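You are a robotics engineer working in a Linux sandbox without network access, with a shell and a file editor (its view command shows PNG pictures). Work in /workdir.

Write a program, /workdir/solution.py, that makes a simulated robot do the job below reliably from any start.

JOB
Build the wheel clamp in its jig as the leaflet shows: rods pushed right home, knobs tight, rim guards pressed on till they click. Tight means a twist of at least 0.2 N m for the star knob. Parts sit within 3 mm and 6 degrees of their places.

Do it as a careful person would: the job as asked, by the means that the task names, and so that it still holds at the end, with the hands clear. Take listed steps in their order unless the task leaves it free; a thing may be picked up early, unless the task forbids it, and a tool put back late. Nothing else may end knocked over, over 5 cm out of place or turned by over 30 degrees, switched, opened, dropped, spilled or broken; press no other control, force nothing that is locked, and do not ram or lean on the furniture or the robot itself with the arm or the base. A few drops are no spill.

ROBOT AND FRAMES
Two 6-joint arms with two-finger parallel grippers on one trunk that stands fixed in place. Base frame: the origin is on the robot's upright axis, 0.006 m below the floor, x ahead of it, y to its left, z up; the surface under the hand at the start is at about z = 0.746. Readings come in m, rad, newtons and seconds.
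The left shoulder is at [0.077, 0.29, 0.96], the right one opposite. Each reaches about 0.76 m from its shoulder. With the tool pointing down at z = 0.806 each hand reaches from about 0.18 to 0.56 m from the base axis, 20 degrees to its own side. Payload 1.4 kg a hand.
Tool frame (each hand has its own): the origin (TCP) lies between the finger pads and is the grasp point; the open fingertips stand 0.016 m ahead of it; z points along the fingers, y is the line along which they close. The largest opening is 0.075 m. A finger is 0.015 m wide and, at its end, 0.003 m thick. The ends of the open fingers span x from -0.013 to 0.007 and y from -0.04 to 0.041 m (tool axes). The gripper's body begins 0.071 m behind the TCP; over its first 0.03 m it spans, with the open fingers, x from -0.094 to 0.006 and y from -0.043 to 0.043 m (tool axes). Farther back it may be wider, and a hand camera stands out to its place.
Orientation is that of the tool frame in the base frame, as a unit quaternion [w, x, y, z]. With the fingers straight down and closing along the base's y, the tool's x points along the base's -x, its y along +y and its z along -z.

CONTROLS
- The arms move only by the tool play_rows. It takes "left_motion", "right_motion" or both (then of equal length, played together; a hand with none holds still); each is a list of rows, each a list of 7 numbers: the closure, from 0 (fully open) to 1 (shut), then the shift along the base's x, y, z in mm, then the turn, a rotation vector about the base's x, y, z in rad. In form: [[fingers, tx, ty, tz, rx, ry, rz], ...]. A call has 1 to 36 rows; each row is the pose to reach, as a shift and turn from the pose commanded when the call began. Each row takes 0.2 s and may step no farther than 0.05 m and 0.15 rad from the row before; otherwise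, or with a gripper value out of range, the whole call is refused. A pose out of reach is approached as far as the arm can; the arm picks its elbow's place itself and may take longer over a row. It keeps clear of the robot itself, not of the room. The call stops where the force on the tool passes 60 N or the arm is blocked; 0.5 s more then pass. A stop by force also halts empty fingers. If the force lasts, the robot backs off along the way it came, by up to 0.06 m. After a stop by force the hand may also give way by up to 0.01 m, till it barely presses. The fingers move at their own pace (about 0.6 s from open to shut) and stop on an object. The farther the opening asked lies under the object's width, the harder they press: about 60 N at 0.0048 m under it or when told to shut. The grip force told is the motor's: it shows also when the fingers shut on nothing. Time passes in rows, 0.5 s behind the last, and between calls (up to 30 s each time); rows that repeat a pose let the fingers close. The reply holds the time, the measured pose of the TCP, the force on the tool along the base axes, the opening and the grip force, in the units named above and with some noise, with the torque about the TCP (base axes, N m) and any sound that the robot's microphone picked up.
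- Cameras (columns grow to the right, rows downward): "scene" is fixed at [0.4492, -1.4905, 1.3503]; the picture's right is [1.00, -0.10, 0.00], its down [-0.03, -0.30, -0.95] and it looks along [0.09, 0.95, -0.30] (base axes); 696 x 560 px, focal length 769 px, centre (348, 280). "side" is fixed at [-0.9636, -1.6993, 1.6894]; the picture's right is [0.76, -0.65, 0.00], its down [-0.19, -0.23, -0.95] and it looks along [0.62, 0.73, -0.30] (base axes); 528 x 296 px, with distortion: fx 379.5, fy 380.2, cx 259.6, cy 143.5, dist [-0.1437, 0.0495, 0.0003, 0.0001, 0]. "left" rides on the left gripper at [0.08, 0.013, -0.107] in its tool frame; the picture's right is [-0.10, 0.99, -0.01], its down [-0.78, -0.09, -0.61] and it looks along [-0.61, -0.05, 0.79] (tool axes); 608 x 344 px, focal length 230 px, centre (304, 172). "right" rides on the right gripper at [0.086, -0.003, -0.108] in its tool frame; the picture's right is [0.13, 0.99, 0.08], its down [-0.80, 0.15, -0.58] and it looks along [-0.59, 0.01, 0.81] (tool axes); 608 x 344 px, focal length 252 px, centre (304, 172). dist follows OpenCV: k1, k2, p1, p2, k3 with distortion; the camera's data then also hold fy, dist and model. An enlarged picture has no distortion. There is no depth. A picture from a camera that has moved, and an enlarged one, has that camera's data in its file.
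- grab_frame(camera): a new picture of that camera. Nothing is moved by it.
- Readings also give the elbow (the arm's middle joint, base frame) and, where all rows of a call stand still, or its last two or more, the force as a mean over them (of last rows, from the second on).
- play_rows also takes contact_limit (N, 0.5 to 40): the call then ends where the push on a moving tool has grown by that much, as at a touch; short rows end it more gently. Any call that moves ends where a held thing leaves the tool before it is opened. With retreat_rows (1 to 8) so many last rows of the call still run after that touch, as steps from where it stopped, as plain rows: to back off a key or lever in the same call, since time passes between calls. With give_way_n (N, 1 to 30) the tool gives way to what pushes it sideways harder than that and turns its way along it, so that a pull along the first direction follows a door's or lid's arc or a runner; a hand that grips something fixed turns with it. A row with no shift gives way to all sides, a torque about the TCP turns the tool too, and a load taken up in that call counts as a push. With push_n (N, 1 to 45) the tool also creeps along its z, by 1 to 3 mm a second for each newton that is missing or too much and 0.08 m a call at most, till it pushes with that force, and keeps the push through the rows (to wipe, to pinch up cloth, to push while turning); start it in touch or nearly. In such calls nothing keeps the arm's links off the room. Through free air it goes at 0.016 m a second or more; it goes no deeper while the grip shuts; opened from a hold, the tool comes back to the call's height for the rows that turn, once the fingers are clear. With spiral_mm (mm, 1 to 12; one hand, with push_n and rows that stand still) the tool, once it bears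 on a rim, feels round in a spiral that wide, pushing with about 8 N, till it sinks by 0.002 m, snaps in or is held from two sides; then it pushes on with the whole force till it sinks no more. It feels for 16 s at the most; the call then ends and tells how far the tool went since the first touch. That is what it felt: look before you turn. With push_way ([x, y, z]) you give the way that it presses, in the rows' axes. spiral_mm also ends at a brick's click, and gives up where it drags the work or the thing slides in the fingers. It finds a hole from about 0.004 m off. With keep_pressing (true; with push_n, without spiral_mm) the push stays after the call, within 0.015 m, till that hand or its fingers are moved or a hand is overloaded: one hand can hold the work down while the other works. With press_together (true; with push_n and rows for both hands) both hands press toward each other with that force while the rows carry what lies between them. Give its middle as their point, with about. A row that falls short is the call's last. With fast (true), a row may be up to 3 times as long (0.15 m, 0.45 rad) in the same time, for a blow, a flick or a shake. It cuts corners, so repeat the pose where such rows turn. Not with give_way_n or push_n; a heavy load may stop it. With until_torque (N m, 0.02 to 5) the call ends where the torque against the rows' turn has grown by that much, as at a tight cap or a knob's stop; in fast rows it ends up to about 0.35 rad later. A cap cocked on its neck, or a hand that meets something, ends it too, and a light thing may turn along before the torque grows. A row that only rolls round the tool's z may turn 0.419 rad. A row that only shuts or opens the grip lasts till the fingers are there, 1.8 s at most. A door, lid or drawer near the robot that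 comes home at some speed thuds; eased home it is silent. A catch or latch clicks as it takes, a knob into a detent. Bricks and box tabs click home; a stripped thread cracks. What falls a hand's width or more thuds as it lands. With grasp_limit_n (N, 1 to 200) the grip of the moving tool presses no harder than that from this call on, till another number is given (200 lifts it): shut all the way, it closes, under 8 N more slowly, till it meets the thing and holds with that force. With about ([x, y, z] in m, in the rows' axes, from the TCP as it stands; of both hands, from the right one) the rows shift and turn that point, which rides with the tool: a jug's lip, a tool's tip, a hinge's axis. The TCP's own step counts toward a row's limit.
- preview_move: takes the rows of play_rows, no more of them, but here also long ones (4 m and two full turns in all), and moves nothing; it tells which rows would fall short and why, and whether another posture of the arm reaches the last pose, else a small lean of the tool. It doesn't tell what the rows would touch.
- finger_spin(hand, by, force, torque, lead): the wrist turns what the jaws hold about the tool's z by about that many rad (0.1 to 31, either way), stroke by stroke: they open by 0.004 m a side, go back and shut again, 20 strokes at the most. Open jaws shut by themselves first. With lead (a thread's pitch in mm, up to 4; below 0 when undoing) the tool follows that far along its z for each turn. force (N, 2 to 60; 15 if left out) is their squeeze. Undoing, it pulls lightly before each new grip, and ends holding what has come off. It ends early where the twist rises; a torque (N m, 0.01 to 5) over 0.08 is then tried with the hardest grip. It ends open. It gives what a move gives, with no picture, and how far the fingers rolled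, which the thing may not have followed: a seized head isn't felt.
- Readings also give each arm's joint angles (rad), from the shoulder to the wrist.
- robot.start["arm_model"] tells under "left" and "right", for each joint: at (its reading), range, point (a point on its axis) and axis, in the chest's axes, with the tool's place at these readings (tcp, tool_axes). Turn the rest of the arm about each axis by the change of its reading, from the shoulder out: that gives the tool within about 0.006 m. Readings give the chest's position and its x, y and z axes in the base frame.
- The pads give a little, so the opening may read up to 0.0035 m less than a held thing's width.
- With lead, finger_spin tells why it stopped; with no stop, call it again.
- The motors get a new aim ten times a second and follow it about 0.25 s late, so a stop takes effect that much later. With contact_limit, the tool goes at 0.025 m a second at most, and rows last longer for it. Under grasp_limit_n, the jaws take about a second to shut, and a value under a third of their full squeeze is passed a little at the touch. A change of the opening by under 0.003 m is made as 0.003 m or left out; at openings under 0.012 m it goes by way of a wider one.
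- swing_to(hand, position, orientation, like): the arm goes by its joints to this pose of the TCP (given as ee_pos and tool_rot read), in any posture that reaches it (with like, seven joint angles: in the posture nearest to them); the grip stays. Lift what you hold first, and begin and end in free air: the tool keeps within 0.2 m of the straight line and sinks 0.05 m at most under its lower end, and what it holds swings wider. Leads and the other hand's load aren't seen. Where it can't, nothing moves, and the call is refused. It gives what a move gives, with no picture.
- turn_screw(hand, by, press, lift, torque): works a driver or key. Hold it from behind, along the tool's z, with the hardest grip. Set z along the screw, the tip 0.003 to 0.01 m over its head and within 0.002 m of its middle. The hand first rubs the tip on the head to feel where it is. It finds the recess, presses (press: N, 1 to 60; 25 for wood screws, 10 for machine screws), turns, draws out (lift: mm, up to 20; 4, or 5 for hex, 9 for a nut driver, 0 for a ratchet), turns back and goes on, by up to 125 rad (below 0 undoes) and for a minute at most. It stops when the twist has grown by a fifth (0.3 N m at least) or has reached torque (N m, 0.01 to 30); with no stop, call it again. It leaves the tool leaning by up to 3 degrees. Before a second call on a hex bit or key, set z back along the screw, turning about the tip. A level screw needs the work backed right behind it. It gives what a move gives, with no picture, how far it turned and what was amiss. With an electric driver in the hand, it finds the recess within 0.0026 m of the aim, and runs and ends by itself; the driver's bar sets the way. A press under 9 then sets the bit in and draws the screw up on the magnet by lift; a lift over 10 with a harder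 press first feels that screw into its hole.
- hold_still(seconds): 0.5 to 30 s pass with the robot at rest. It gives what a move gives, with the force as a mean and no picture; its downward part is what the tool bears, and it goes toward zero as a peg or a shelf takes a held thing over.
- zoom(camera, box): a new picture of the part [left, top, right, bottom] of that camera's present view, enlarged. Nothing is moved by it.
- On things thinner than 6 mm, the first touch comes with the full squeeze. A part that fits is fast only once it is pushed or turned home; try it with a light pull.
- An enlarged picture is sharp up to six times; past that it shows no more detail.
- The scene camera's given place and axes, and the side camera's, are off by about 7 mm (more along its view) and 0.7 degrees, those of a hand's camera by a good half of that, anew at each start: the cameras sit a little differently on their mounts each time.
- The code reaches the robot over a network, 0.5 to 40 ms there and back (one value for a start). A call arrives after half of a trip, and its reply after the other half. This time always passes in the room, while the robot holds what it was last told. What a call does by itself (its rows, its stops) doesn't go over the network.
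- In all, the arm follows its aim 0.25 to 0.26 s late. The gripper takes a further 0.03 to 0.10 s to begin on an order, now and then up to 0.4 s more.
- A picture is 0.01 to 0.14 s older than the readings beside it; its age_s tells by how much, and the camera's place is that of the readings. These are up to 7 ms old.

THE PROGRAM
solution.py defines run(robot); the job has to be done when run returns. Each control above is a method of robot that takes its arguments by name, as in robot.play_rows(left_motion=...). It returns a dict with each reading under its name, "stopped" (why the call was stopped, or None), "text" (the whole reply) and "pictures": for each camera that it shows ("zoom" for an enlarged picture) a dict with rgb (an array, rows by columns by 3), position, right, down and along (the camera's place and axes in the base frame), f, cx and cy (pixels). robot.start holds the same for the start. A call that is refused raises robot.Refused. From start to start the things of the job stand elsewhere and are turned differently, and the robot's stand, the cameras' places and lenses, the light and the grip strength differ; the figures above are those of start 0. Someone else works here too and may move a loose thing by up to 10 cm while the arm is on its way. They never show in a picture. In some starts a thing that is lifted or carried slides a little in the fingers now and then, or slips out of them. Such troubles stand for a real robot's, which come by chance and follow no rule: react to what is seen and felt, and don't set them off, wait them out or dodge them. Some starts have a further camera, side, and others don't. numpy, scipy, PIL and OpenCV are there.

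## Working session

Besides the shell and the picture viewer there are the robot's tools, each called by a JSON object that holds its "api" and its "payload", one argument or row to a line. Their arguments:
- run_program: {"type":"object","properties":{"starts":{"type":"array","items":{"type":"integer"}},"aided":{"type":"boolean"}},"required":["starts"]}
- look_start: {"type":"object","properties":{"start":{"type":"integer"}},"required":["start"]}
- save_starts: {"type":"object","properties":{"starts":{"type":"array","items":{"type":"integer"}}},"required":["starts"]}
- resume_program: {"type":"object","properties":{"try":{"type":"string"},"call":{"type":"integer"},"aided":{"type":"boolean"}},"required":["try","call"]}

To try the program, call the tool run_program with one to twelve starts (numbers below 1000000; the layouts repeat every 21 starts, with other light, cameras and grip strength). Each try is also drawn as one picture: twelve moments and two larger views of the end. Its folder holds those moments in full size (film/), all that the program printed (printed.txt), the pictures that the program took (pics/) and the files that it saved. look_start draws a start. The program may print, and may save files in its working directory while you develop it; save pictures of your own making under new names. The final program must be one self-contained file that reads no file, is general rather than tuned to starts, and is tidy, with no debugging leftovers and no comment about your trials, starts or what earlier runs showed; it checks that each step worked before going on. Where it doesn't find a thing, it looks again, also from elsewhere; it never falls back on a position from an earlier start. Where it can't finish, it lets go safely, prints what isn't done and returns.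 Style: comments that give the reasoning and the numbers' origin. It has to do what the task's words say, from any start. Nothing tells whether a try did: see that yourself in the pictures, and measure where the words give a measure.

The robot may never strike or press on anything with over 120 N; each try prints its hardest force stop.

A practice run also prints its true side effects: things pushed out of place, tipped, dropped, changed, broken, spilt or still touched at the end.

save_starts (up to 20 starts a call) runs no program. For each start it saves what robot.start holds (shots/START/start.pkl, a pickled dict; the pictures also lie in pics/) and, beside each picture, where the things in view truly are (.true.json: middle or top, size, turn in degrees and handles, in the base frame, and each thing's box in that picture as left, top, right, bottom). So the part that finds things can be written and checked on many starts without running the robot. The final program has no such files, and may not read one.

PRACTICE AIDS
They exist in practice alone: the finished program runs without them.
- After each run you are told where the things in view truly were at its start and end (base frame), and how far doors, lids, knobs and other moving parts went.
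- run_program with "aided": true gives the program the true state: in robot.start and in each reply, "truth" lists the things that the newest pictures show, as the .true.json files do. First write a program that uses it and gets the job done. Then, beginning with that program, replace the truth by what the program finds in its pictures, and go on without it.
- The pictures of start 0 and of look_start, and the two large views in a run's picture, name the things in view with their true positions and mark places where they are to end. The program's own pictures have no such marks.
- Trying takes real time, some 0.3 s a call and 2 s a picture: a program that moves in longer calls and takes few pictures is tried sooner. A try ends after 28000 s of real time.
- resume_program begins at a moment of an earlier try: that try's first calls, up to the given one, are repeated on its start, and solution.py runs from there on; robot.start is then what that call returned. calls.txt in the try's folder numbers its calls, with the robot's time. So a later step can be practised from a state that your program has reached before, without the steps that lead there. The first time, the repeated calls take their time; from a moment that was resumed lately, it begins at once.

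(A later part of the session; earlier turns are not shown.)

```bash
cd /workdir && cat src/60_calibrate.py src/65_search.py src/68_locate.py src/70_survey.py
```

```text
# ---------------------------------------------------------------------------------------------
# Calibration. The hands truly stand up to 8 degrees and some cm from their readings, far more
# than the fits of this kit allow. Each hand looks at its own fingers and at the bolted jig from
# several postures; that gives the arms' errors, the jig's place, the table and the kit's size.
# ---------------------------------------------------------------------------------------------

CALIBRATION_VIEWS = 8
JIG_SCORE = 0.4  # a true fit finds 0.5 to 0.75 of the jig's edges


def blobs(view, hue, width, least=12):
    """The middles of the strongly coloured patches of a hue (degrees), largest first."""
    h, s, v = cv2.split(cv2.cvtColor(cv2.blur(view.rgb, (3, 3)), cv2.COLOR_RGB2HSV))
    mask = (np.abs((2.0 * h - hue + 180) % 360 - 180) < width) & (s > 100) & (v > 40)
    _, _, stats, middles = cv2.connectedComponentsWithStats(mask.astype(np.uint8))
    areas = stats[1:, cv2.CC_STAT_AREA]
    return [middles[1 + k] for k in np.argsort(-areas) if areas[k] >= least]


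def fit_jig(shape, T, view):
    """Fit the jig from a rough pose. Its many parallel edges offer false fits, so several
    distances and headings are tried."""
    sight = unit(T[:3, 3] - view.eye)
    starts = [found for depth in (-24, -12, 0, 12, 24) for turn in (-3, 0, 3) for found in
              slide(shape, nudged(T, np.r_[depth * sight, turn * DEG * EZ]), view, 40, 2)]
    best = Fit(T)
    for _, start in sorted(starts, key=lambda found: -found[0])[:4]:
        for _ in range(2):
            fit = refine(shape, start, [view], spread(15, 3 * DEG), level=2, most=800, give=1e-6)
            start = fit.T
        miss = twist_to(T, fit.T)
        if fit.count > 150 and norm(miss[:3]) < 70 and norm(miss[3:]) < 14 * DEG and fit.score > best.score:
            best = fit
    return best


def spot_jig(bench, view):
    """The best fit of the jig to any orange and blue patches that lie a pocket's pitch apart."""
    fits = [Fit(None)]
    for pixels in itertools.product(blobs(view, 20, 16)[:8], blobs(view, 222, 22)[:8]):
        orange, blue = view.at_height(pixels, bench.table + POCKET_FLOOR)
        ratio = -POCKET_Y['sliding bracket'] * bench.scale / max(norm(blue - orange), 1)
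        if 0.75 < ratio < 1.3 and norm(blue - view.eye) < 650:
            middle = view.eye + ratio * (blue - view.eye) - POCKET_FLOOR * EZ
            T = at(*middle) @ spin(2, heading(blue - orange) - 90 * DEG)
            fits.append(fit_jig(bench.kinds['jig'].shape, T, view))
    return max(fits, key=lambda fit: fit.score)


def fit_fingers(arm, views):
    """Where the open fingers lie in the tool frame that the camera's told place implies."""
    shape = finger_edges(arm.gap)
    views = [View(v.rgb, v.f, *(v.centre + 0.5), arm.told_mount) for v in views]
    starts = [found for depth in range(-15, 16, 3) for found in
              slide(shape, at(*unit(views[0].eye) * depth), views[0], 14, 1)]
    fits = [refine(shape, T, views, spread(4, 0.4 * DEG), believed=np.eye(4), give=1e-6)
            for _, T in sorted(starts, key=lambda found: -found[0])[:3]]
    return max(fits, key=lambda fit: fit.score)


def whitener(covariance):
    return np.linalg.inv(np.linalg.cholesky(covariance))


class Calibration:
    """Least squares over all sightings of the jig and of the fingers."""

    def __init__(self, bench):
        self.bench = bench
        self.sightings = {arm: {} for arm in bench.arms}
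        self.fingers = {}
        self.jig = None  # x, y, z, heading, size

    def add(self, view, fit):
        seen = inv(view.T) @ fit.T
        axes = np.kron(np.eye(2), view.T[:3, :3])
        # The arm model itself is good to about 0.5 mm and 0.1 degrees at the camera.
        model = lever(seen[:3, 3]) @ np.linalg.inv(spread(0.5, 0.1 * DEG)) @ lever(seen[:3, 3]).T
        picture = np.linalg.inv(axes.T @ fit.info @ axes) + np.linalg.inv(spread(0.2, 0.1 * DEG))
        seen[:3, 3] /= self.bench.scale
        self.sightings[view.arm][view] = view.reading, seen, whitener(model + picture), fit.score
        if self.jig is None:
            self.jig = np.r_[fit.T[:3, 3], heading(fit.T[:3, 0]), self.bench.scale]

    def residuals(self, x, most_twist):
        self.jig = x[:5]
        jig = at(*x[:3]) @ spin(2, x[3])
        out = [[(x[4] - 1.03) / 0.05]]
        for arm, deviations in zip(self.bench.arms, x[5:].reshape(2, -1)):
            arm.errors = USUAL_ERRORS + ERROR_SPREAD * deviations
            out.append(deviations)
            if arm in self.fingers:
                fit = self.fingers[arm]
                weight = np.linalg.cholesky(fit.info + spread(100, 1)).T / 2
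                out.append(weight @ (arm.errors[CAMERA_TWIST] - twist_to(np.eye(4), fit.T)))
            if self.sightings[arm]:
                readings, seen, weights, _ = map(np.array, zip(*self.sightings[arm].values()))
                tools = arm.true_pose(readings, most_twist)
                expected = np.linalg.inv(tools @ arm.mount) @ jig
                miss = np.hstack([expected[:, :3, 3] - x[4] * seen[:, :3, 3],
                                  rotvec(expected[:, :3, :3] @ seen[:, :3, :3].transpose(0, 2, 1))])
                out.append(np.einsum('nij,nj->ni', weights, miss).ravel())
                out.append((tools - readings)[:, :3, 3].mean(0) / 8)
        return np.concatenate(out)

    def solve(self, most_twist=MOST_TWIST):
        bench = self.bench
        x = np.concatenate([self.jig] + [(arm.errors - USUAL_ERRORS) / ERROR_SPREAD for arm in bench.arms])
        steps = np.r_[10, 10, 10, 0.03, 0.03, np.ones(len(x) - 5)]
        self.residuals(least_squares(self.residuals, x, x_scale=steps, loss='soft_l1', f_scale=2.5,
                                     max_nfev=15, args=[most_twist]).x, most_twist)
        bench.table, bench.scale = self.jig[2], self.jig[4]
        bench.kinds = make_kinds(bench.scale)
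        bench.jig = Thing(bench.kinds['jig'], at(*self.jig[:3]) @ spin(2, self.jig[3]))
        # Till the leaflet has been seen, the hands take it to stand close behind the jig.
        bench.things = [bench.jig, Thing(bench.kinds['leaflet'], bench.jig.T @ at(x=170)),
                        Thing(bench.kinds['stand'], np.eye(4))]

    def revise(self, arm):
        """Fit the earlier pictures again, now that their cameras' places are better known."""
        for view, (reading, _, _, score) in list(self.sightings[arm].items()):
            view.T = arm.true_pose(reading) @ arm.mount
            fit = refine(self.bench.jig.shape, self.bench.jig.T, [view], spread(15, 3 * DEG), most=800,
                         give=1e-6)
            if fit.score > score:
                self.add(view, fit)
            view.cache.clear()
        # A large twist is easily taken for joint offsets; a lower limit on it first tells them apart.
        for share in (0.5, 0.75, 1):
            self.solve(share * MOST_TWIST)


def first_sight(bench, arm):
    """Look over the middle of the bench, from one place after another, till the jig shows."""
    spots = [(520, 60), (450, -60), (450, 200), (620, 0), (520, -200), (520, 320)]
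    for x, y in ([bench.jig.T[:2, 3]] if bench.jig else []) + spots:
        tools, q = bench.viewpoints(arm, np.array([x, y, bench.table]), (340, 380), (30, 40, 50))
        if len(tools):
            bench.travel(arm, tools[np.argmin(np.abs(q[:, 4:]).sum(1) + 4 * np.abs(tools[:, 0, 1]))])
            view = arm.look()
            fit = spot_jig(bench, view)
            if fit.score > JIG_SCORE:
                return view, fit
    raise Trouble('the jig was not found')


def calibrate(bench):
    calibration = Calibration(bench)
    for arm in bench.arms:
        arm.opening = WIDEST_GAP
        bench.park(arm)
    for arm in bench.arms:
        tips = finger_edges(arm.gap).start
        finger_views = [arm.look(apply(arm.tool, tips), 12)]
        calibration.add(*first_sight(bench, arm))
        finger_views.append(arm.look(apply(arm.tool, tips), 12))
        calibration.fingers[arm] = fit_fingers(arm, finger_views)
        calibration.solve()
        tools, q = bench.viewpoints(arm, bench.jig.middle, (230, 290, 350), range(15, 66, 10),
                                    range(-60, 61, 30))
        # Postures as unlike as can be tell the joints' errors apart.
        chosen = [int(np.argmin(np.abs(q[:, 4:]).sum(1)))]
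        while len(chosen) < 2 * CALIBRATION_VIEWS:
            unlike = np.linalg.norm((q[:, None] - q[chosen]) * [2, 1, 1, 1, 1, 0.5], axis=2)
            chosen.append(int(np.argmax(unlike.min(1))))
        chosen[:CALIBRATION_VIEWS] = sorted(chosen[:CALIBRATION_VIEWS], key=lambda k: q[k, 5])
        for k in chosen:
            if len(calibration.sightings[arm]) > CALIBRATION_VIEWS or arm.joints(tools[k])[1] < 0:
                continue
            bench.travel(arm, tools[k])
            view = arm.look(bench.jig.corners, 10)
            fit = fit_jig(bench.jig.shape, bench.jig.T, view)
            if fit.score > JIG_SCORE:
                calibration.add(view, fit)
                calibration.solve()
        calibration.revise(arm)
        bench.park(arm)
        if len(calibration.sightings[arm]) < 5:
            raise Trouble(f'the {arm.side} camera could not measure the jig')
    return calibration


# ---------------------------------------------------------------------------------------------
# Finding things. Wide pictures from several places are pooled in a grid of cells over the bench;
# colour there says where to try a shape, and its edges decide whether it is there.
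# ---------------------------------------------------------------------------------------------

CELL = 3.0
LAYERS = np.arange(2.0, 120, 6)  # heights over the table
RED, WARM, BLUE, DARK, SHINY, PALE, MAT = range(7)
COLOURS = {'sliding bracket': WARM, 'rim guard': RED, 'head carriage': BLUE, 'end bracket': DARK,
           'star knob': DARK, 'holder': DARK, 'rack': DARK, 'guide rod': SHINY, 'clamp claw': SHINY,
           'leaflet': PALE}


def tints(view):
    """Brightness, greenness and warmth, as logarithms: a colour cast only adds to them."""
    r, g, b = cv2.split(np.log(cv2.GaussianBlur(view.rgb, (0, 0), 0.8).astype(np.float32) + 8))
    return np.dstack([g, g - (r + b) / 2, r - b])


def colour_masks(bench, views):
    """For each view of one camera, which pixels are of which colour. The green mat, which covers
    most of the ground round the jig, and the grey things on it set the scale."""
    ground = apply(bench.jig.T, list(itertools.product(range(-200, 201, 20), range(-600, 501, 20), [0])))
    samples = np.vstack([tints(view)[tuple(view.project(ground[view.sees(ground)]).astype(int).T[::-1])]
                         for view in views])
    grey, green = np.percentile(samples[:, 1], (5, 40))
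    mat = np.median(samples[samples[:, 1] >= green], 0)
    for view in views:
        light, greenness, warmth = cv2.split(tints(view) - mat)
        red, warm, blue = warmth / 2 - greenness > 0.9, warmth > 0.7, warmth < -0.6
        plain = ~warm & ~blue
        neutral = plain & ((greenness < -0.5 * max(mat[1] - grey, 0.14)) | (light < -0.8))
        # Polished steel mirrors the mat; it shows only by standing out from what is round it.
        smooth = cv2.GaussianBlur(view.rgb, (0, 0), 0.8)
        around = cv2.medianBlur(smooth, 21)
        shiny = cv2.absdiff(smooth, around).max(2) > 4 + 0.07 * around[..., 1]
        shiny = plain & (cv2.morphologyEx(shiny.astype(np.uint8), cv2.MORPH_CLOSE, np.ones((5, 5))) > 0)
        masks = np.dstack([red, warm, blue, neutral & (light < 0), shiny, neutral & (light >= 0),
                           (np.abs(warmth) < 0.3) & ~neutral, np.ones_like(warm)]).astype(np.uint8)
        hand = np.zeros(warm.shape, np.uint8)
        for hull in view.blockers:
            cv2.fillConvexPoly(hand, cv2.convexHull(view.project(apply(view.T, hull.points)).astype(np.int32)), 1)
        masks[cv2.dilate(hand, np.ones((9, 9))) > 0] = 0
        yield view, masks


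def footprints(kind, rest):
    """Points in a thing that lies as `rest`, points just round it, and the headings worth trying."""
    thing = Thing(kind, rest)
    low, high = thing.corners.min(0) - 12, thing.corners.max(0) + 12
    low[2], high[2] = 1, min(high[2], 75)
    points = np.random.default_rng(0).uniform(low, high, (6000, 3))
    depth = thing.distance(points, 20)
    # A third of them are taken at the far ends, which alone tell where a long thing begins.
    body, halo = (np.vstack([some[:36], some[np.argsort(-np.hypot(*some[:, :2].T))[:36:2]]])
                  for some in (points[depth < -1.5], points[(depth > 6) & (depth < 12)]))
    step = min(5 / np.hypot(*body[:, :2].T).max(), 20 * DEG)
    return body, halo, np.arange(0, kind.period(rest), step)


def clash(thing, other):
    """Whether a supposed thing lies in a known one, or is likely just the fringe of it."""
    fringe = other.name == 'leaflet' or other.loose and other.name in POCKET_Y
    inner = [hull.centre + share * (corner - hull.centre) for hull in thing.shape.hulls
             for corner in hull.points[::len(hull.points) // 8] for share in (0.2, 0.6)]
    depth = other.distance(apply(thing.T, inner), 15)
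    return (depth < 0).mean() > 0.2 or fringe and (depth < 14).mean() > 0.5


class Search:
    def __init__(self, bench, views):
        self.bench, self.views = bench, views
        self.origin = np.array([100.0, -800.0])
        grid = np.stack(np.meshgrid(np.arange(310), np.arange(534), [0], indexing='ij'), -1)[:, :, 0]
        self.cells = grid * CELL + [*self.origin, bench.table]
        sums = np.zeros((len(LAYERS), *grid.shape[:2], MAT + 2), np.float32)
        for arm in {view.arm for view in views}:
            for view, masks in colour_masks(bench, [view for view in views if view.arm is arm]):
                nearness = (200 / np.linalg.norm(self.cells - view.eye, axis=2, keepdims=True)) ** 2
                nearness = nearness.astype(np.float32)
                lens = np.array([[view.f, 0, view.centre[0]], [0, view.f, view.centre[1]], [0, 0, 1]])
                ahead = ((self.cells - view.eye) @ view.T[:3, 2] > 100)[..., None]
                for layer, z in zip(sums, LAYERS):
                    plane = np.array([[0, CELL, 0, 0], [CELL, 0, 0, 0], [*self.origin, bench.table + z, 1]]).T
                    layer += nearness * ahead * cv2.warpPerspective(
                        masks, lens @ inv(view.T)[:3] @ plane, grid.shape[1::-1],
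                        flags=cv2.INTER_NEAREST | cv2.WARP_INVERSE_MAP)
        self.shares = sums[..., :-1] / (sums[..., -1:] + 0.05)

    def mat_border(self):
        mat = cv2.erode((self.shares[0, ..., MAT] > 0.7).astype(np.uint8), np.ones((5, 5)))
        _, labels, stats, _ = cv2.connectedComponentsWithStats(mat)
        largest = labels == 1 + np.argmax(stats[1:, cv2.CC_STAT_AREA])
        return ConvexHull(self.cells[largest, :2]).equations

    def index(self, points):
        return np.round((points[..., :2] - self.origin) / CELL).astype(np.int32)

    def supports(self):
        """The height over the table of whatever a loose thing could lie on, for each cell."""
        heights = np.zeros(self.cells.shape[:2], np.float32)
        hulls = [hull.moved(thing.T) for thing in self.bench.things if not thing.loose
                 for hull in thing.shape.hulls]
        for hull in sorted(hulls, key=lambda hull: hull.points[:, 2].max()):
            cv2.fillConvexPoly(heights, cv2.convexHull(self.index(hull.points)[:, ::-1].copy()),
                               hull.points[:, 2].max() - self.bench.table)
        return heights

    def guesses(self, kind, rest, allowed, count):
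        """The poses in which a thing that lies as `rest` is best filled with its colour."""
        shares, supports = self.shares[..., COLOURS[kind.name]].reshape(len(LAYERS), -1), self.supports()
        body, halo, turns = footprints(kind, rest)
        lowest = np.minimum((supports.ravel() + np.median(body[:, 2])) // 6, len(LAYERS) - 3).astype(int)
        possible = allowed.ravel() & (np.take_along_axis(shares, lowest + [[0], [2]], 0).max(0) > 0.4)
        starts = np.flatnonzero(possible)[::3 if len(turns) > 40 else 1]
        best = np.zeros((3, supports.size), np.float32)
        for turn in turns:
            points = apply(spin(2, turn), np.vstack([body, halo]))
            steps = np.round(points[:, :2] / CELL).astype(int) @ [supports.shape[1], 1]
            cells = starts[possible.take(starts[:, None] + steps[:len(body):5], mode='wrap').mean(1) > 0.75]
            under = (cells[:, None] + steps) % supports.size
            lift = supports.ravel()[under[:, :len(body)]].max(1)
            layers = np.minimum((points[:, 2] + lift[:, None] + 1) // 6, len(LAYERS) - 1).astype(int)
            filled = shares[layers, under]
            score = filled[:, :len(body)].mean(1) - 0.6 * filled[:, len(body):].mean(1) - lift / 300
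            better = score > best[0, cells]
            best[:, cells[better]] = score[better], np.full(better.sum(), turn), lift[better]
        scores, found = best[0].reshape(supports.shape), []
        while len(found) < count and scores.max() > 0.1:
            k = int(scores.argmax())
            i, j = divmod(k, scores.shape[1])
            found.append((scores[i, j], at(*self.cells[i, j] + best[2, k] * EZ) @ spin(2, best[1, k]) @ rest))
            cv2.circle(scores, (j, i), 3, 0, -1)
        return found

    def fit(self, kind, T):
        middle = apply(T, kind.middle)
        others = self.bench.hulls(near=middle)
        marks = apply(T, kind.shape.corners[::len(kind.shape.corners) // 8])
        views = sorted(self.views, key=lambda v: -v.sees(marks).mean() / norm(v.eye - middle))[:4]
        return refine(kind.shape, T, views, spread((8, 8, 2), np.array([2, 2, 15]) * DEG), others, most=200)

    def find(self, kind, rests, near=None):
        """Poses where a thing of this kind may be that is not yet known, the likeliest first."""
        # The mat's found border lies some 6 mm inside the true one.
        allowed = self.bench.on_mat(self.cells) > np.abs(kind.shape.bounds).max() / 8 - 12
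        if near is not None:
            allowed &= np.linalg.norm(self.cells[..., :2] - near[:2], axis=2) < 170
        guesses = sorted((guess for rest in rests for guess in self.guesses(kind, rest, allowed, 120)),
                         key=lambda guess: -guess[0])
        offered, fits = [], []
        for batch, least in ((guesses[:16], 1.0), (guesses[16:150], 0.7)):
            for filled, T in batch:
                fit = self.fit(kind, T)
                fits.append((1.5 * fit.score + 0.75 * filled, Thing(kind, fit.T)))
            for merit, thing in sorted(fits, key=lambda fit: -fit[0]):
                if merit > least and not any(clash(thing, other) for other in self.bench.things + offered):
                    offered.append(thing)
                    thing.merit = merit
                    yield thing


def grounded(bench, kind, T, eye):
    """A fitted pose, set level and moved along the line of sight onto the mat, a plate or the
    rack, if it is that near to lying there."""
    k = np.argmin(np.abs(kind.rests[:, 2, 2] - T[2, 2]))
    up = kind.rests[k, 2, :3]
    if abs(up[2]) < 0.9:
        twins = spin(2, [heading(T[2]) - heading(up)]) if kind.round else kind.twins
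        T = max(T @ twins, key=lambda twin: twin[2, :3] @ up)
    if angle(T[2, :3], up) > 5 * DEG:
        return T
    middle = apply(T, kind.middle)
    levels = bench.table + np.array([0, PLATE_TOP - 0.2, 12.7]) * bench.scale
    rises = levels + apply(kind.rests[k], kind.middle)[2] - middle[2]
    rise, sight = rises[np.abs(rises).argmin()], unit(eye - middle)
    if abs(rise) > 4:
        return T
    sideways = sight[:2] / sight[2] if sight[2] > 0.6 else (0, 0)
    return shifted(turned(T, arc(T[:3, :3] @ up, EZ), middle), rise * np.r_[sideways, 1])


def right_way_round(bench, T, view):
    """The end bracket's outline is the same both ways round. On one long side it has steel caps,
    which are far brighter than the black face, and on the other bores, which are darker."""
    def brightness(points):
        points = [(side * x, HALF_WIDTH['end bracket'], BORE_Z + z) for x, z, _ in points for side in (-1, 1)]
        pixels = view.project(apply(T, np.array(points) * bench.scale))
        x, y = np.clip(np.round(pixels), 0, view.size - 1).astype(int).T
        return view.rgb[y, x].mean() + 8

    if (view.eye - T[:3, 3]) @ T[:3, 1] < 0:
        T = T @ spin(2, math.pi)
    capped = brightness(circle(3) + BORE_X * EX) > 1.25 * brightness(circle(3) + 12 * EX)
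    return T if capped else T @ spin(2, math.pi)


def locate(bench, thing, views, reach, fresh=False):
    """Fit a thing that lies within `reach` mm of where it is believed to be. With `fresh`, it
    may also lie on another face or the other way round."""
    kind, middle, view = thing.kind, thing.middle, views[0]
    others = bench.hulls(thing, middle)
    poses = [thing.T]
    if fresh and np.ptp(kind.shape.bounds, axis=0).max() < 50:
        floor = thing.corners[:, 2].min()
        for rest in kind.rests:
            rest = at(*-apply(rest, kind.middle)[:2]) @ rest
            poses += list(at(*middle[:2], floor) @ spin(2, np.arange(0, kind.period(rest), 12 * DEG)) @ rest)
    starts = sorted((found for T in poses for found in slide(kind.shape, T, view, reach, 2, others, 2)),
                    key=lambda found: -found[0])
    prior = spread((10, 10, 5 if fresh else 1.5), np.array([1, 1, 15]) * DEG)
    fits = [Fit(thing.T)]
    for _, T in starts[:5]:
        sight = apply(T, kind.middle) - view.eye
        if not fresh or len(poses) == 1:
            T = shifted(T, sight * (middle[2] - view.eye[2] - sight[2]) / min(sight[2], -norm(sight) / 2))
        first = refine(kind.shape, T, views, prior, others, 2)
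        if kind.name == 'guide rod':
            first.T = T = slide_along(kind.shape, first.T, views, 2 * reach, others)
        fits.append(refine(kind.shape, first.T, views, prior, others, 2, T))
    fit = max(fits, key=lambda fit: fit.score)
    if fresh and kind.name == 'end bracket':
        fit.T = right_way_round(bench, fit.T, view)
    fit.raw = fit.T
    fit.T = grounded(bench, kind, fit.T, view.eye)
    return fit


# ---------------------------------------------------------------------------------------------
# Finding the parts. Colour only says where to try; the edges decide what is there.
# ---------------------------------------------------------------------------------------------

# Survey postures: distance of the tool from the arm's base, its lean, and the arm's turns
# outwards (degrees). Together they show each spot within reach in two pictures or more.
SURVEY = ((200, -8, (35, 0, -35)), (300, -5, (-55, -20, 15, 50)), (420, 5, (28, 3, -22, -47)),
          (490, 12, (-25, 10)))


def survey(bench, arms):
    views = []
    for arm in arms:
        for reach, lean, turns in SURVEY:
            for turn in np.sign(arm.base[1, 3]) * np.array(turns) * DEG:
                tools = np.array([arm.base @ spin(2, turn) @ at(r) @ facing(0, (lean + more) * DEG)
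                                  for r in range(reach, reach - 200, -25) for more in (0, 8)])
                tools[:, 2, 3] = bench.table + 170
                good = (arm.joints(tools)[1] > 0.05) & (bench.clearance(tools, bench.balls(arm), bench.things) > 20)
                if good.any():
                    bench.travel(arm, tools[good][0])
                    views.append(arm.look())
        bench.park(arm)
    return views
```

```bash
cd /workdir && cat src/80_plan.py src/85_handle.py
```

```text
# ---------------------------------------------------------------------------------------------
# Planning. A part can go from one place to another if one arm can hold it in the same grip at
# both. Where no grip serves, it is set down on the way, to be taken anew or by the other hand.
# ---------------------------------------------------------------------------------------------

HOVER = 40.0  # mm over a grip, from where the hand goes straight down
SPARE = (14.0, 7.0)  # how much wider than a part the fingers open: as a rule, and in a tight spot
ROD_HELD = 135.0  # mm of a rod that are pushed in before it is let go: it then lies in two brackets
IN_THE_WAY = 12.0  # the cost of having to move another part first; one move costs about 3
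# How far a part may lean when it is let go and still fall onto the intended face: about half
# the angle at which it would tip over.
LEANS = {'rim guard': (0, -10, 10, -20, 20), 'star knob': (0, -10, 10)}


class Place:
    """A pose for a part, with the shifts from it that the part passes on its way there."""
    fussy = 1  # how much an upright hand is worth

    def __init__(self, T, way=(HOVER * EZ, 0 * EZ), leans=(0,)):
        self.T, self.way, self.leans = T, way, leans


class Seat(Place):
    """A part's place in the clamp. It goes `depth` mm into or onto the part in the seat `host`."""
    fussy = 2.5

    def __init__(self, label, name, T, host, depth, way=None):
        super().__init__(T, way or ((depth + 15) * EZ, 0 * EZ))
        self.label, self.name, self.host, self.depth = label, name, host, depth
        self.thing, self.done = None, False


def make_seats(bench):
    """The leaflet's steps, in its order. Far holes come first: the hand leans over the near ones."""
    def on(host, x=0.0, y=0.0, z=0.0):
        return (host.T if host else bench.jig.T) @ at(*np.array([x, y, z]) * bench.scale)

    scale, along = bench.scale, bench.jig.T[:3, 1]
    end, carriage, slider = seats = [
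        Seat(name, name, on(None, y=y, z=POCKET_FLOOR), None, (POCKET_TOP - POCKET_FLOOR) * scale)
        for name, y in POCKET_Y.items()]
    sides = (('far', 1), ('near', -1))
    depth = (POCKET_Y[end.name] - POCKET_Y[slider.name] + 2 * HALF_WIDTH[end.name]) * scale
    for word, side in sides:
        T = on(end, side * BORE_X, HALF_WIDTH[end.name] - ROD_HALF, BORE_Z) @ spin(0, 90 * DEG)
        seats.append(Seat(f'{word} guide rod', 'guide rod', T, slider, depth,
                          (-(depth + 15) * along, (ROD_HELD - depth) * along)))
    for host in (carriage, slider):
        seats.append(Seat(f'star knob of the {host.name}', 'star knob', on(host, z=BRACKET_TOP), host,
                          (STUD_TOP - BRACKET_TOP) * scale))
    claws = [Seat(f'{word} claw of the {host.name}', 'clamp claw',
                  on(host, x=side * EAR_HOLE_X, z=BRACKET_TOP - CLAW_PIN), host, CLAW_PIN * scale)
             for word, side in sides for host in (end, slider)]
    return seats + claws + [Seat(f'rim guard on the {claw.label}', 'rim guard', on(claw, z=CLAW_SHOULDER),
                                 claw, (CLAW_LENGTH - CLAW_SHOULDER) * scale) for claw in claws]


def short_of(values, wanted, least):
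    """A cost that rises from 0 at `wanted` to 1 at `least`, and is infinite below that."""
    return np.where(values < least, np.inf, np.clip((wanted - values) / (wanted - least), 0, 1))


def reach_costs(arm, tools, place):
    """How awkward these tool poses are for an arm, all along its way to a place."""
    tilt = np.arccos(np.clip(-tools[..., 2, 2], -1, 1))
    costs = np.where(tilt < 72 * DEG, 0, np.inf)
    for shift in place.way:
        k = costs < np.inf
        costs[k] = np.maximum(costs[k], 3 * short_of(arm.joints(shifted(tools[k], shift), 1)[1], 0.3, 0.04))
    return costs + place.fussy * (tilt / (45 * DEG)) ** 2


def room_costs(bench, arm, thing, tools, gap):
    """How tight it is for the hand at these poses round a thing. Fingertips may come close to
    what is fixed; the rest of the hand should not, and nothing may touch a loose part."""
    balls, others = hand_balls(gap, arm.mount), bench.but(thing)
    fingers = balls[:, 2] > -55
    fixed, loose = ([other for other in others if other.loose == flag] for flag in (False, True))
    return (short_of(bench.clearance(tools, balls[fingers], fixed), 3, 0)
            + 2 * short_of(bench.clearance(tools, balls[~fingers], fixed), 14, 1)
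            + np.minimum(2 * short_of(bench.clearance(tools, balls, loose, False), 15, 4), IN_THE_WAY))


def best_tools(bench, arm, thing, place, grips, widths):
    """For each grip, the best tool pose at a place, its cost, and how wide to open there."""
    tools, leaning = poses_at(thing.kind, place, grips)
    bound = reach_costs(arm, tools, place) + leaning[:, None]
    costs, gaps = np.full(bound.shape, np.inf), np.zeros(bound.shape)
    rank = bound.argsort(0).argsort(0)
    # Room is slow to work out, so poses are tried in order of promise till none can do better.
    for first, last in ((0, 1), (1, 4), (4, 12), (12, 40)):
        for (extra, spare), width in itertools.product(enumerate(SPARE), set(widths)):
            k = (rank >= first) & (rank < last) & (bound + extra + 0.7 < costs.min(0)) & (widths == width)
            if k.any():
                new = bound[k] + extra + room_costs(bench, arm, thing, shifted(tools[k], place.way[-1]), width + spare)
                gaps[k] = np.where(new < costs[k], width + spare, gaps[k])
                costs[k] = np.minimum(new, costs[k])
    best = costs.argmin(0), np.arange(len(grips))
    return tools[best], costs[best], gaps[best]


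def poses_at(kind, place, grips):
    """Tool poses for each grip (second axis) and each way that a part may lie or lean at a place."""
    lying = (place.T @ kind.twins)[:, None] + np.zeros_like(grips)
    middle, floor = apply(place.T, kind.middle), apply(place.T, kind.shape.corners)[:, 2].min()
    poses = []
    for lean in place.leans:
        T = lying.copy()
        if lean:
            axes = (lying @ grips)[..., :3, 1].reshape(-1, 3)
            R = Rotation.from_rotvec(axes * lean * DEG).as_matrix().reshape(*T.shape[:2], 3, 3)
            T[..., :3, :] = R @ shifted(T, -middle)[..., :3, :]
            lowest = (T[..., 2, :3] @ kind.shape.corners[::3].T).min(-1) + T[..., 2, 3]
            T[..., :3, 3] += middle * [1, 1, 0] + (floor - lowest)[..., None] * EZ
        poses.append(T @ grips)
    return np.vstack(poses), np.repeat(np.abs(place.leans) / 15, len(kind.twins))


class Grasps:
    """For each arm and each grip, the best tool pose at a place, its cost and its opening."""

    def __init__(self, bench, thing, place):
        self.place = place
        self.tools, self.costs, self.gaps = map(np.array, zip(*(
            best_tools(bench, arm, thing, place, thing.kind.grips, thing.kind.widths) for arm in bench.arms)))


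class Move:
    """One carry of a thing, as the first of those that cost `cost` in all."""

    def __init__(self, bench, thing, start, end, cost):
        a, g = np.unravel_index(np.argmin(start.costs + end.costs), start.costs.shape)
        self.thing, self.arm, self.place, self.cost = thing, bench.arms[a], end.place, cost
        self.width, self.gap = thing.kind.widths[g], start.gaps[a, g]
        self.pick, self.put = start.tools[a, g], end.tools[a, g]

    def blocker(self, bench):
        """A loose thing that stands in the way of the hand or of what it carries, if any."""
        hand = hand_balls(self.gap, self.arm.mount)
        load = self.thing.kind.balls(inv(self.pick) @ self.thing.T)
        path = np.array([shifted(self.put, shift) for shift in np.linspace(*self.place.way, 20)])
        for other in self.bench_loose(bench):
            if min(bench.clearance(self.pick[None], hand, [other], False)[0],
                   bench.clearance(path, np.vstack([hand, load]), [other], False).min()) < 3.9:
                return other
        return None

    def bench_loose(self, bench):
        return [other for other in bench.but(self.thing) if other.loose]


def free_places(bench, thing, rests):
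    """Places on the mat, well clear of everything and of the way that the rods have to go."""
    spots = np.array(list(itertools.product(range(200, 660, 10), range(-560, 561, 10), [bench.table + 3])))
    room = np.min([bench.on_mat(spots) - 10] + [other.distance(spots, 150) for other in bench.but(thing)], 0)
    if any(other.loose and other.name == 'guide rod' for other in bench.but(thing)):
        room = np.minimum(room, np.abs(apply(inv(bench.jig.T), spots)[:, 0]) - 85)
    size = np.ptp(thing.shape.bounds, axis=0)
    far = np.sort([np.linalg.norm((spots - arm.base[:3, 3])[:, :2], axis=1) for arm in bench.arms], 0)
    merits = np.where((room > size.min() / 2 + 14) & (far[0] < 620), np.minimum(room, 60) - far[1] / 15, -np.inf)
    places = []
    for _ in range(14):
        if merits.max() > -np.inf:
            spot = spots[merits.argmax()]
            merits[np.linalg.norm(spots - spot, axis=1) < 90] = -np.inf
            for rest in rests:
                rest = at(*-apply(rest, thing.kind.middle)[:2]) @ rest
                for T in at(*spot - 3 * EZ) @ spin(2, np.arange(0, thing.kind.period(rest), 45 * DEG)) @ rest:
                    if (bench.clearance(T[None], thing.kind.balls(), bench.but(thing), False)[0] > 8
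                            and bench.on_mat(apply(T, thing.shape.corners)).min() > 5):
                        places.append(Place(T, leans=LEANS.get(thing.name, (0,))))
    return places


def carry_costs(starts, ends):
    """The cost of one carry from each of the starts to each of the ends."""
    first, last = (np.array([grasps.costs.ravel() for grasps in some]) for some in (starts, ends))
    here, there = (np.array([grasps.place.T[:3, 3] for grasps in some]) for some in (starts, ends))
    return 3 + (first[:, None] + last).min(2) + np.linalg.norm(here[:, None] - there, axis=2) / 500


def plan(bench, things, seat=None):
    """The first move of the easiest way to get one of the things to the seat, or just aside."""
    starts = {thing: Grasps(bench, thing, Place(thing.T)) for thing in things}
    goals = {thing: Grasps(bench, thing, seat) for thing in things} if seat else {}
    moves = [Move(bench, thing, starts[thing], goal, carry_costs([starts[thing]], [goal])[0, 0])
             for thing, goal in goals.items()]
    thing, kind = min(things, key=lambda thing: starts[thing].costs.min()), things[0].kind
    for rests, enough in ((kind.rests[:1], 9), (kind.rests, 25)):
        if min((move.cost for move in moves), default=np.inf) < enough:
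            break
        places = free_places(bench, thing, rests)
        if not places:
            continue
        puts = [Grasps(bench, thing, place) for place in places]
        picks = [Grasps(bench, thing, Place(place.T)) for place in places] if kind.name in LEANS else puts
        onward = np.array([pick.costs.min() for pick in picks])
        if seat:
            onward, between = carry_costs(picks, [goals[thing]])[:, 0], carry_costs(picks, puts)
            for _ in range(3):
                onward = np.minimum(onward, (between + onward).min(1))
        totals = carry_costs([starts[thing]], puts)[0] + onward
        moves.append(Move(bench, thing, starts[thing], puts[totals.argmin()], totals.min()))
    move = min(moves, key=lambda move: move.cost, default=None)
    if move is None or move.cost == np.inf:
        raise Trouble(f'no grip serves to move a {kind.name}')
    return move


# ---------------------------------------------------------------------------------------------
# Handling. Every grip and every approach is measured again by the hand's camera from close by,
# because only things seen in one picture are known against each other to tenths of a mm.
# ---------------------------------------------------------------------------------------------

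FOUND = 0.33  # a true fit of a part finds 0.45 to 0.75 of its edges
PAD = np.array([1.0, 0, 10])  # where the fingers hold a part, in the tool frame


class Lost(Trouble):
    """A part is not where it should be."""

    def __init__(self, thing, why):
        super().__init__(f'a {thing.name} {why}')
        self.thing = thing


def check_grip(arm):
    """The thinnest thing that is ever held is a stud of 6 mm."""
    if arm.gap < 2.5:
        thing, arm.load = arm.load, None
        raise Lost(thing, 'is not between the fingers')


def fit_hold(bench, arm, view):
    """Measure how the load sits in the fingers: it can only slide and turn between the pads."""
    check_grip(arm)
    shape, tool = arm.load.shape, arm.tool
    believed, pad = tool @ arm.hold, apply(tool, PAD)
    others = bench.hulls(arm.load, pad)
    prior = spread((3, 0.3, 3), np.array([0.7, 6, 0.7]) * DEG, tool[:3, :3], pad - believed[:3, 3])
    starts = [found for turn in range(-20, 21, 4) for found in
              slide(shape, turned(believed, turn * DEG * tool[:3, 1], pad), view, 8, 2, others)]
    starts = [believed] + [T for _, T in sorted(starts, key=lambda found: -found[0])[:3]]
    fit = max((refine(shape, T, [view], prior, others, 2, believed) for T in starts), key=lambda fit: fit.score)
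    view.log['fits'].append((arm.load.name, fit.T))
    P('  hold %.2f' % fit.score, fit.count, tw(lever(PAD - arm.hold[:3, 3]) @ twist_to(arm.hold, inv(tool) @ fit.T)), 'gap %.1f' % arm.gap)
    if fit.score > FOUND:
        arm.hold = inv(tool) @ fit.T
    arm.load.T = tool @ arm.hold


def pick(bench, move):
    """Take a thing as planned and lift it. False if it lies otherwise than the plan assumed."""
    arm, thing = move.arm, move.thing
    grip = inv(thing.T) @ move.pick
    bench.park(bench.other(arm))
    arm.opening = move.gap
    bench.travel(arm, shifted(move.pick, HOVER * EZ))
    for height, reach in ((14, 14), (0, 4), (0, 3)):
        view = arm.look(thing.corners, reach + 3)
        fit = locate(bench, thing, [view], reach)
        view.log['fits'].append((thing.name, fit.T))
        P('  locate %.2f' % fit.score, fit.count, tw(twist_to(thing.T, fit.T)), 'dz %.1f' % (fit.raw[2, 3] - fit.T[2, 3]))
        if fit.score > FOUND:
            thing.T = fit.T
        elif height:
            raise Lost(thing, 'is gone from its place')
        change = twist_to(move.pick, thing.T @ grip)
        if height and (norm(change[:3]) > 6 or norm(change[3:]) > 6 * DEG):
            return False
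        arm.settle(shifted(thing.T @ grip, height * EZ), 1.0, 1.5, 3)
    arm.set_gap(0)
    arm.load, arm.hold = thing, inv(grip)
    arm.shift(HOVER * EZ, 8)
    fit_hold(bench, arm, arm.look(thing.corners))
    return True


def lower(arm, height, lag=7.0):
    """Go down till the tool is at this height or trails its aim by `lag` mm, which takes about as
    many newtons; friction alone accounts for up to 4 mm. Returns how far it is left above."""
    while True:
        above, behind = arm.tool[2, 3] - height, arm.reading[2, 3] - arm.aim[2, 3]
        P('    lower above %.1f behind %.1f' % (above, behind), arm.force, (arm.reading - arm.aim)[:2, 3])
        if above < 0.3 or behind > lag:
            return above
        arm.shift(-min(max(above, 1.5), lag + 1.5 - behind) * EZ, 4)


def let_go(arm, gap):
    arm.load = None
    arm.set_gap(gap)
    arm.shift(HOVER * EZ, 8)


def way_to_hold(bench, arm, place):
    """The best tool pose that has the load at a place, as it is now held, and the opening there."""
    tools, costs, gaps = best_tools(bench, arm, arm.load, place, inv(arm.hold)[None], np.array([arm.gap + 2]))
    if costs[0] == np.inf:
        raise Trouble(f'the {arm.load.name} cannot be put down as it is held')
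    return tools[0], gaps[0]


def put_down(bench, arm, place):
    thing = arm.load
    bench.travel(arm, shifted(way_to_hold(bench, arm, place)[0], 20 * EZ))
    fit_hold(bench, arm, arm.look(thing.corners))
    tool, gap = way_to_hold(bench, arm, place)
    arm.settle(shifted(tool, 4 * EZ), 0.8, 2, 3)
    lower(arm, tool[2, 3] - 3, 4.5)
    let_go(arm, gap)
    thing.T = place.T
    view = arm.look(thing.corners, 20)
    fit = locate(bench, thing, [view], 18, fresh=True)
    view.log['fits'].append((thing.name, fit.T))
    P('  put %.2f' % fit.score, fit.T[:3, 3] - place.T[:3, 3], fit.T[:3, 2])
    if fit.score < FOUND:
        raise Lost(thing, 'did not stay where it was put')
    thing.T = fit.T


def bring(bench, seat):
    """Get a part for this seat into a hand, held so that it can be built in."""
    for _ in range(12):
        move = plan(bench, [thing for thing in bench.things if thing.loose and thing.name == seat.name], seat)
        blocker = move.blocker(bench)
        if blocker:
            move = plan(bench, [blocker])
        P('move', move.thing.name, move.thing.middle.round(), move.arm.side, '%.0f/%.0f' % (angle(move.pick[:3, 2], -EZ) / DEG, angle(move.put[:3, 2], -EZ) / DEG), 'to', seat.label if move.place is seat else move.place.T[:3, 3].round())
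        if pick(bench, move):
            if move.place is seat:
                return move.arm
            put_down(bench, move.arm, move.place)
    raise Trouble(f'no {seat.name} could be brought')


def see_host(bench, seat, view):
    """How the thing that takes this seat's part appears shifted in a view, as a transform."""
    host, spot = seat.host.thing if seat.host else bench.jig, seat.T[:3, 3]
    others = bench.hulls(host, host.middle)
    prior = spread(1.5, 0.3 * DEG, pivot=spot - host.T[:3, 3])
    starts = [host.T] + [T for _, T in slide(host.shape, host.T, view, 6, 1, others, 2)]
    fit = max((refine(host.shape, T, [view], prior, others, believed=host.T) for T in starts), key=lambda fit: fit.score)
    view.log['fits'].append((host.name, fit.T))
    P('  host %.2f' % fit.score, fit.count, tw(lever(spot - host.T[:3, 3]) @ twist_to(host.T, fit.T)))
    return fit.T @ inv(host.T) if fit.score > FOUND else np.eye(4)


def offer(bench, arm, seat):
    """Hold the load 3 mm over the mouth of its seat. Returns the tool's pose for the load being
    home, and how wide the fingers may open there."""
    thing = arm.load
    tool, gap = way_to_hold(bench, arm, seat)
    home = tool @ arm.hold
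    bench.travel(arm, shifted(tool, seat.way[0]))
    for attempt in range(4):
        view = arm.look(np.vstack([thing.corners, circle(24) + seat.T[:3, 3]]), 4)
        fit_hold(bench, arm, view)
        tool = see_host(bench, seat, view) @ home @ inv(arm.hold)
        ready = shifted(tool, (seat.depth + 3) * EZ)
        miss = twist_to(thing.T, ready @ arm.hold)
        P('  miss', tw(miss))
        if attempt and norm(miss[:2]) < 0.5:
            break
        arm.settle(ready, 0.4, 1.5, 4)
    return tool, gap
```

```bash
cd /workdir && cat exp/hook.py exp/e10.py tools/build.py tools/dev.py tools/pr tools/dry.py tools/det.py
```

```text
# ---- dev hooks ----
import pickle, time, traceback, base64, zlib
np.set_printoptions(suppress=True,precision=2,linewidth=200)
LOG=[]; PLAY=[]; CKPT={}
class Rec:
    def __init__(s,robot): s.r=robot; s.start=robot.start; s.Refused=robot.Refused; s.n=0; s.clock=0; s.last=robot.start; s.truth=robot.start.get('truth')
    def __getattr__(s,k):
        def f(**kw):
            r=getattr(s.r,k)(**kw); s.n+=1; s.clock=r.get('clock',s.clock); s.last=r
            if r.get('truth') and r.get('pictures'): s.truth=r['truth']
            extra=[l for l in r['text'].split('\n') if l and not l.startswith(('left','right','clock','chest'))]
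            if extra and not r.get('pictures'): print('   #%d'%s.n,k,extra)
            return r
        return f
def P(*a): print('[%d %.0fs]'%(ROBOT.n,ROBOT.clock),*a)
def tw(t): return np.r_[t[:3],t[3:]/DEG]
_look=Arm.look
def look(self,*a,**k):
    v=_look(self,*a,**k); v.n=ROBOT.n
    LOG.append(dict(n=v.n,side=self.side,f=v.f,c=v.centre+.5,T=v.T,reading=v.reading,gap=self.gap,mount=self.mount,truth=ROBOT.last.get('truth'),fits=[])); v.log=LOG[-1]
    return v
Arm.look=look
def dev_run(body):
    def run(robot):
        global ROBOT
        ROBOT=Rec(robot); t=time.process_time()
        try: body(ROBOT)
        except Exception: print(traceback.format_exc())
        P('end; cpu %.0f'%(time.process_time()-t))
        pickle.dump(LOG,open('log.pkl','wb')); pickle.dump(PLAY,open('play.pkl','wb')); pickle.dump(CKPT,open('ckpt.pkl','wb')); print('\n'*3000)
    return run
_play=Arm.play
def play(self,aims,**k):
    try: _play(self,aims,**k)
    finally: PLAY.append(dict(n=ROBOT.n,side=self.side,aim=self.aim,reading=self.reading,force=self.force,torque=self.torque,gap=self.gap))
Arm.play=play
def state_of(b):
    return dict(table=b.table,scale=b.scale,border=b.border,unseen=b.unseen,things=[(t.name,t.T,t.seat) for t in b.things],
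        arms=[dict(errors=a.errors,told_mount=a.told_mount,aim=a.aim,opening=a.opening,hold=a.hold,load=a.load and b.things.index(a.load)) for a in b.arms],
        wide=[dict(f=a.wide['f'],cx=a.wide['cx'],cy=a.wide['cy'],shape=np.shape(a.wide['rgb'])) for a in b.arms])
def ckpt(b,tag): CKPT[ROBOT.n]=pickle.loads(pickle.dumps(state_of(b))); P('CKPT',tag)
def restore(robot):
    states=pickle.loads(zlib.decompress(base64.b64decode(BLOB)))
    c=min(states,key=lambda c:norm(np.subtract(c.get('key',0),robot.start['left_ee_pos']+robot.start['right_ee_pos'])))
    if 'key' not in c: robot.start['pictures']={s:dict(w,rgb=np.zeros(w['shape'],np.uint8),right=EX,down=EY,along=EZ,position=EX) for s,w in zip(('right','left'),c['wide'])}
    b=Bench(robot); b.table,b.scale,b.border,b.unseen=c['table'],c['scale'],c['border'],c['unseen']; b.kinds=make_kinds(b.scale)
    for n,T,seat in c['things']: b.things.append(Thing(b.kinds[n],T)); b.things[-1].seat=seat
    b.jig=b.things[0]
    for a,d in zip(b.arms,c['arms']):
        a.__dict__.update(d)
        if a.load is not None: a.load=b.things[a.load]
    return b
def true_of(th,truth=None):
    c=[t for t in truth or ROBOT.truth or [] if t['name']==th.name]
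    return min(c,key=lambda t:norm(th.middle-1000*np.array(t['centre']))) if c else None
def terr(th):
    t=true_of(th); return (th.middle-1000*np.array(t['centre'])).round(1) if t else None
@dev_run
def run(robot):
    b=restore(robot); b.unseen=0; seats=make_seats(b)
    for k,seat in enumerate(seats):
        if seat.name in POCKET_Y:
            a=bring(b,seat); th=a.load
            tool,gap=offer(b,a,seat)
            lower(a,tool[2,3]-2); let_go(a,gap); th.T=seat.T; th.seat=k; seat.thing=th
            v=a.look(th.corners,20); M=see_host(b,seat,v); f=refine(th.shape,M@th.T,[v],spread(3,3*DEG),b.hulls(th)); P('seated %.2f'%f.score,tw(twist_to(M@th.T,f.T)),terr(th))
            ckpt(b,seat.label)
#!/usr/bin/env python3
# build.py [dev file ...] [S | RUN:START:CALL]: concatenates src/*.py (+ dev hooks, + state blob) into solution.py
import sys,glob,pickle,zlib,base64
s=''.join(open(f).read() for f in sorted(glob.glob('/workdir/src/*.py')))
for f in sys.argv[1:]:
    if f.endswith('.py'): s+='\n\n'+open(f).read(); continue
    if f=='S': st=[pickle.load(open(g,'rb')) for g in glob.glob('/workdir/exp/state/*.pkl')]
    else:
        r,k,n=f.split(':'); st=[pickle.load(open(glob.glob(f'/workdir/runs/*{r}_start{k}*/ckpt.pkl')[0],'rb'))[int(n)]]
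    s+='\nBLOB=%r\n'%base64.b64encode(zlib.compress(pickle.dumps(st))).decode()
open('/workdir/solution.py','w').write(s); compile(s,'solution.py','exec'); print(s.count('\n'),'lines')
import sys,glob,pickle,time; sys.path.insert(0,'/workdir/tools')
for _f in sorted(glob.glob('/workdir/src/*.py')): exec(compile(open(_f).read(),_f,'exec'))
from vw import mont
np.set_printoptions(suppress=True,precision=2,linewidth=170)
def overlay(view,items,others=(),k=1,im=None):
    im=cv2.resize(view.rgb,None,fx=k,fy=k,interpolation=cv2.INTER_CUBIC) if im is None else im
    for j,(sh,T) in enumerate(items):
        _,px,_,_=edge_samples(sh,T,view,others,most=900,spacing=4/k)
        for x,y in np.round((px+.5)*k-.5).astype(int): im[y,x]=[(255,0,255),(255,255,0),(0,255,255)][j%3]
    return im
def rundir(run,start): return glob.glob(f'/workdir/runs/*{run if run!="S" else 14+int(start)//10}_start{start}')[0]
def load_views(d,tag=None,ns=None):
    out=[]
    files=sorted((f for f in glob.glob(d+'/pics/*.png') if '/000_' not in f),key=lambda f:int(f.split('/')[-1].split('_')[0])); log=pickle.load(open(d+'/log.pkl','rb'))
    for L,fn in zip(log,files[-len(log):]):
        if (tag is None or L.get('tag')==tag) and (ns is None or L['n'] in ns):
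            rgb=cv2.imread(fn)[...,::-1].copy()
            v=View(rgb,L['f'],*L['c'],L['T'],[h.moved(inv(L['mount']),1.2) for h in finger_hulls(L['gap'])]); v.log=L; v.n=L['n']; v.arm=L['side']; out.append(v)
    return out
class ROB: start=pickle.load(open('/workdir/shots/0/start.pkl','rb'))
def load_bench(d):
    c=pickle.load(open(d+'/cal.pkl','rb')); b=Bench(ROB)
    for a,e,t in zip(b.arms,c['errors'],c['told']): a.errors=e; a.told_mount=t
    j=c['jig']; b.table,b.scale=j[2],j[4]; b.kinds=make_kinds(b.scale); b.jig=Thing(b.kinds['jig'],at(*j[:3])@spin(2,j[3]))
    b.things=[b.jig,Thing(b.kinds['leaflet'],b.jig.T@at(x=170)),Thing(b.kinds['stand'],np.eye(4))]; b.cal=c
    return b
def tw(t): return np.r_[t[:3],t[3:]/DEG]
def log_truth(d):
    T={}
    for L in pickle.load(open(d+'/log.pkl','rb')):
        for t in L.get('truth') or []: T[(t['name'],round(t['centre'][0]*100),round(t['centre'][1]*100))]=t
    return list(T.values())
def bench_of(c):
    b=Bench(ROB); b.table,b.scale,b.border,b.unseen=c['table'],c['scale'],c['border'],c['unseen']; b.kinds=make_kinds(b.scale)
    for n,T,seat in c['things']: b.things.append(Thing(b.kinds[n],T)); b.things[-1].seat=seat
    b.jig=b.things[0]
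    for a,d in zip(b.arms,c['arms']):
        a.__dict__.update(d); a.reading=a.aim
        if a.load is not None: a.load=b.things[a.load]
    return b
def state(s): return bench_of(pickle.load(open(f'/workdir/exp/state/{s}.pkl','rb')))
#!/bin/bash
# pr RUN START [tail]
grep -v '^$' /workdir/runs/*$1_start$2/printed.txt | cut -c1-${4:-230} | tail -n ${3:-60}
import sys; sys.path.insert(0,'/workdir/tools')
from dev import *
def desc(m): return '%s%.0f/%.0f'%(m.arm.side[0],angle(m.pick[:3,2],-EZ)/DEG,angle(m.put[:3,2],-EZ)/DEG)
for s in sys.argv[1:]:
    b=state(s); b.unseen=0; t0=time.time(); out=[]
    for seat in make_seats(b):
        o=seat.name[-4:].strip()+':'
        try:
            for it in range(8):
                m=plan(b,[t for t in b.things if t.loose and t.name==seat.name],seat); c=m.cost
                if it==0: o+='[%.0f]'%c
                bl=m.blocker(b)
                if bl: m=plan(b,[bl]); o+='(%s %s)'%(bl.name[-4:],desc(m)); bl.T=m.place.T; continue
                o+=desc(m)+' '; m.thing.T=m.place.T
                if m.place is seat: m.thing.seat=seat; break
        except Trouble as e: o+='FAIL '
        out.append(o)
    print(s,'%.0fs'%(time.time()-t0),''.join(out),flush=True)
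import sys; sys.path.insert(0,'/workdir/tools')
from dev import *
for s in sys.argv[2:]:
    d=rundir(sys.argv[1],s); b=load_bench(d); V=load_views(d,'survey'); TR=log_truth(d); t0=time.time()
    b.things.pop(1); S=Search(b,V); b.border=S.mat_border(); line=[]
    for name,n in (('leaflet',1),('holder',1),('sliding bracket',1),('head carriage',1),('rack',1),('guide rod',2),('end bracket',1),('rim guard',4),('clamp claw',4),('star knob',2)):
        k=b.kinds[name]; out=[]
        for th in itertools.islice(S.find(k,k.rests),n):
            b.things.append(th); tr=[norm(th.middle-1000*np.array(t['centre'])) for t in TR if t['name']==name!='leaflet']
            out.append('%.1f'%th.merit+('(%.0f)'%min(tr) if tr and min(tr)>18 else ''))
        line.append(name[-3:].strip()+' '+' '.join(out)+' MISSING'*(len(out)<n))
    print(s,'%.0fs'%(time.time()-t0),'; '.join(line))
    F=[(t,min((1000*np.array(x['centre'])-t.middle for x in TR if x['name']==t.name),key=norm)) for t in b.things if t.loose]
    off=np.median([e for t,e in F],0)
    for t,e in F:
        if norm(e)>40:
            x=max((x for x in TR if x['name']==t.name),key=lambda x:min(norm(o.middle-1000*np.array(x['centre'])) for o in b.things if o.name==t.name))
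            R=spin(2,(x['yaw']+90)*DEG)@min(t.kind.rests,key=lambda r:abs(r[2,2]-math.cos(x['tilt']*DEG))); t.T=shifted(R,1000*np.array(x['centre'])-off-apply(R,t.kind.middle))
        k=np.argmin(np.abs(t.kind.rests[:,2,2]-t.T[2,2])); r=t.kind.rests[k]; j=2 if abs(r[2,2])<.5 else 0; R=spin(2,heading(t.T[:3,j])-heading(r[:3,j]))@r
        m=t.middle-apply(R,t.kind.middle); lv=b.table+np.array([0,7.52,12.7])*b.scale; m[2]=lv[np.abs(lv-m[2]).argmin()]; t.T=shifted(R,m)
    for t in b.things:
        if t.name in ('holder','rack'): t.T=at(*t.T[:2,3],b.table)@spin(2,heading(t.T[:3,0]))
    import os; os.makedirs('/workdir/exp/state',exist_ok=True); st=pickle.load(open(f'/workdir/shots/{s}/start.pkl','rb'))
    pickle.dump(dict(key=list(st['left_ee_pos'])+list(st['right_ee_pos']),table=b.table,scale=b.scale,border=b.border,unseen=90,things=[(t.name,t.T,None) for t in b.things],arms=[dict(errors=a.errors,told_mount=a.told_mount) for a in b.arms]),open(f'/workdir/exp/state/{s}.pkl','wb'))
```

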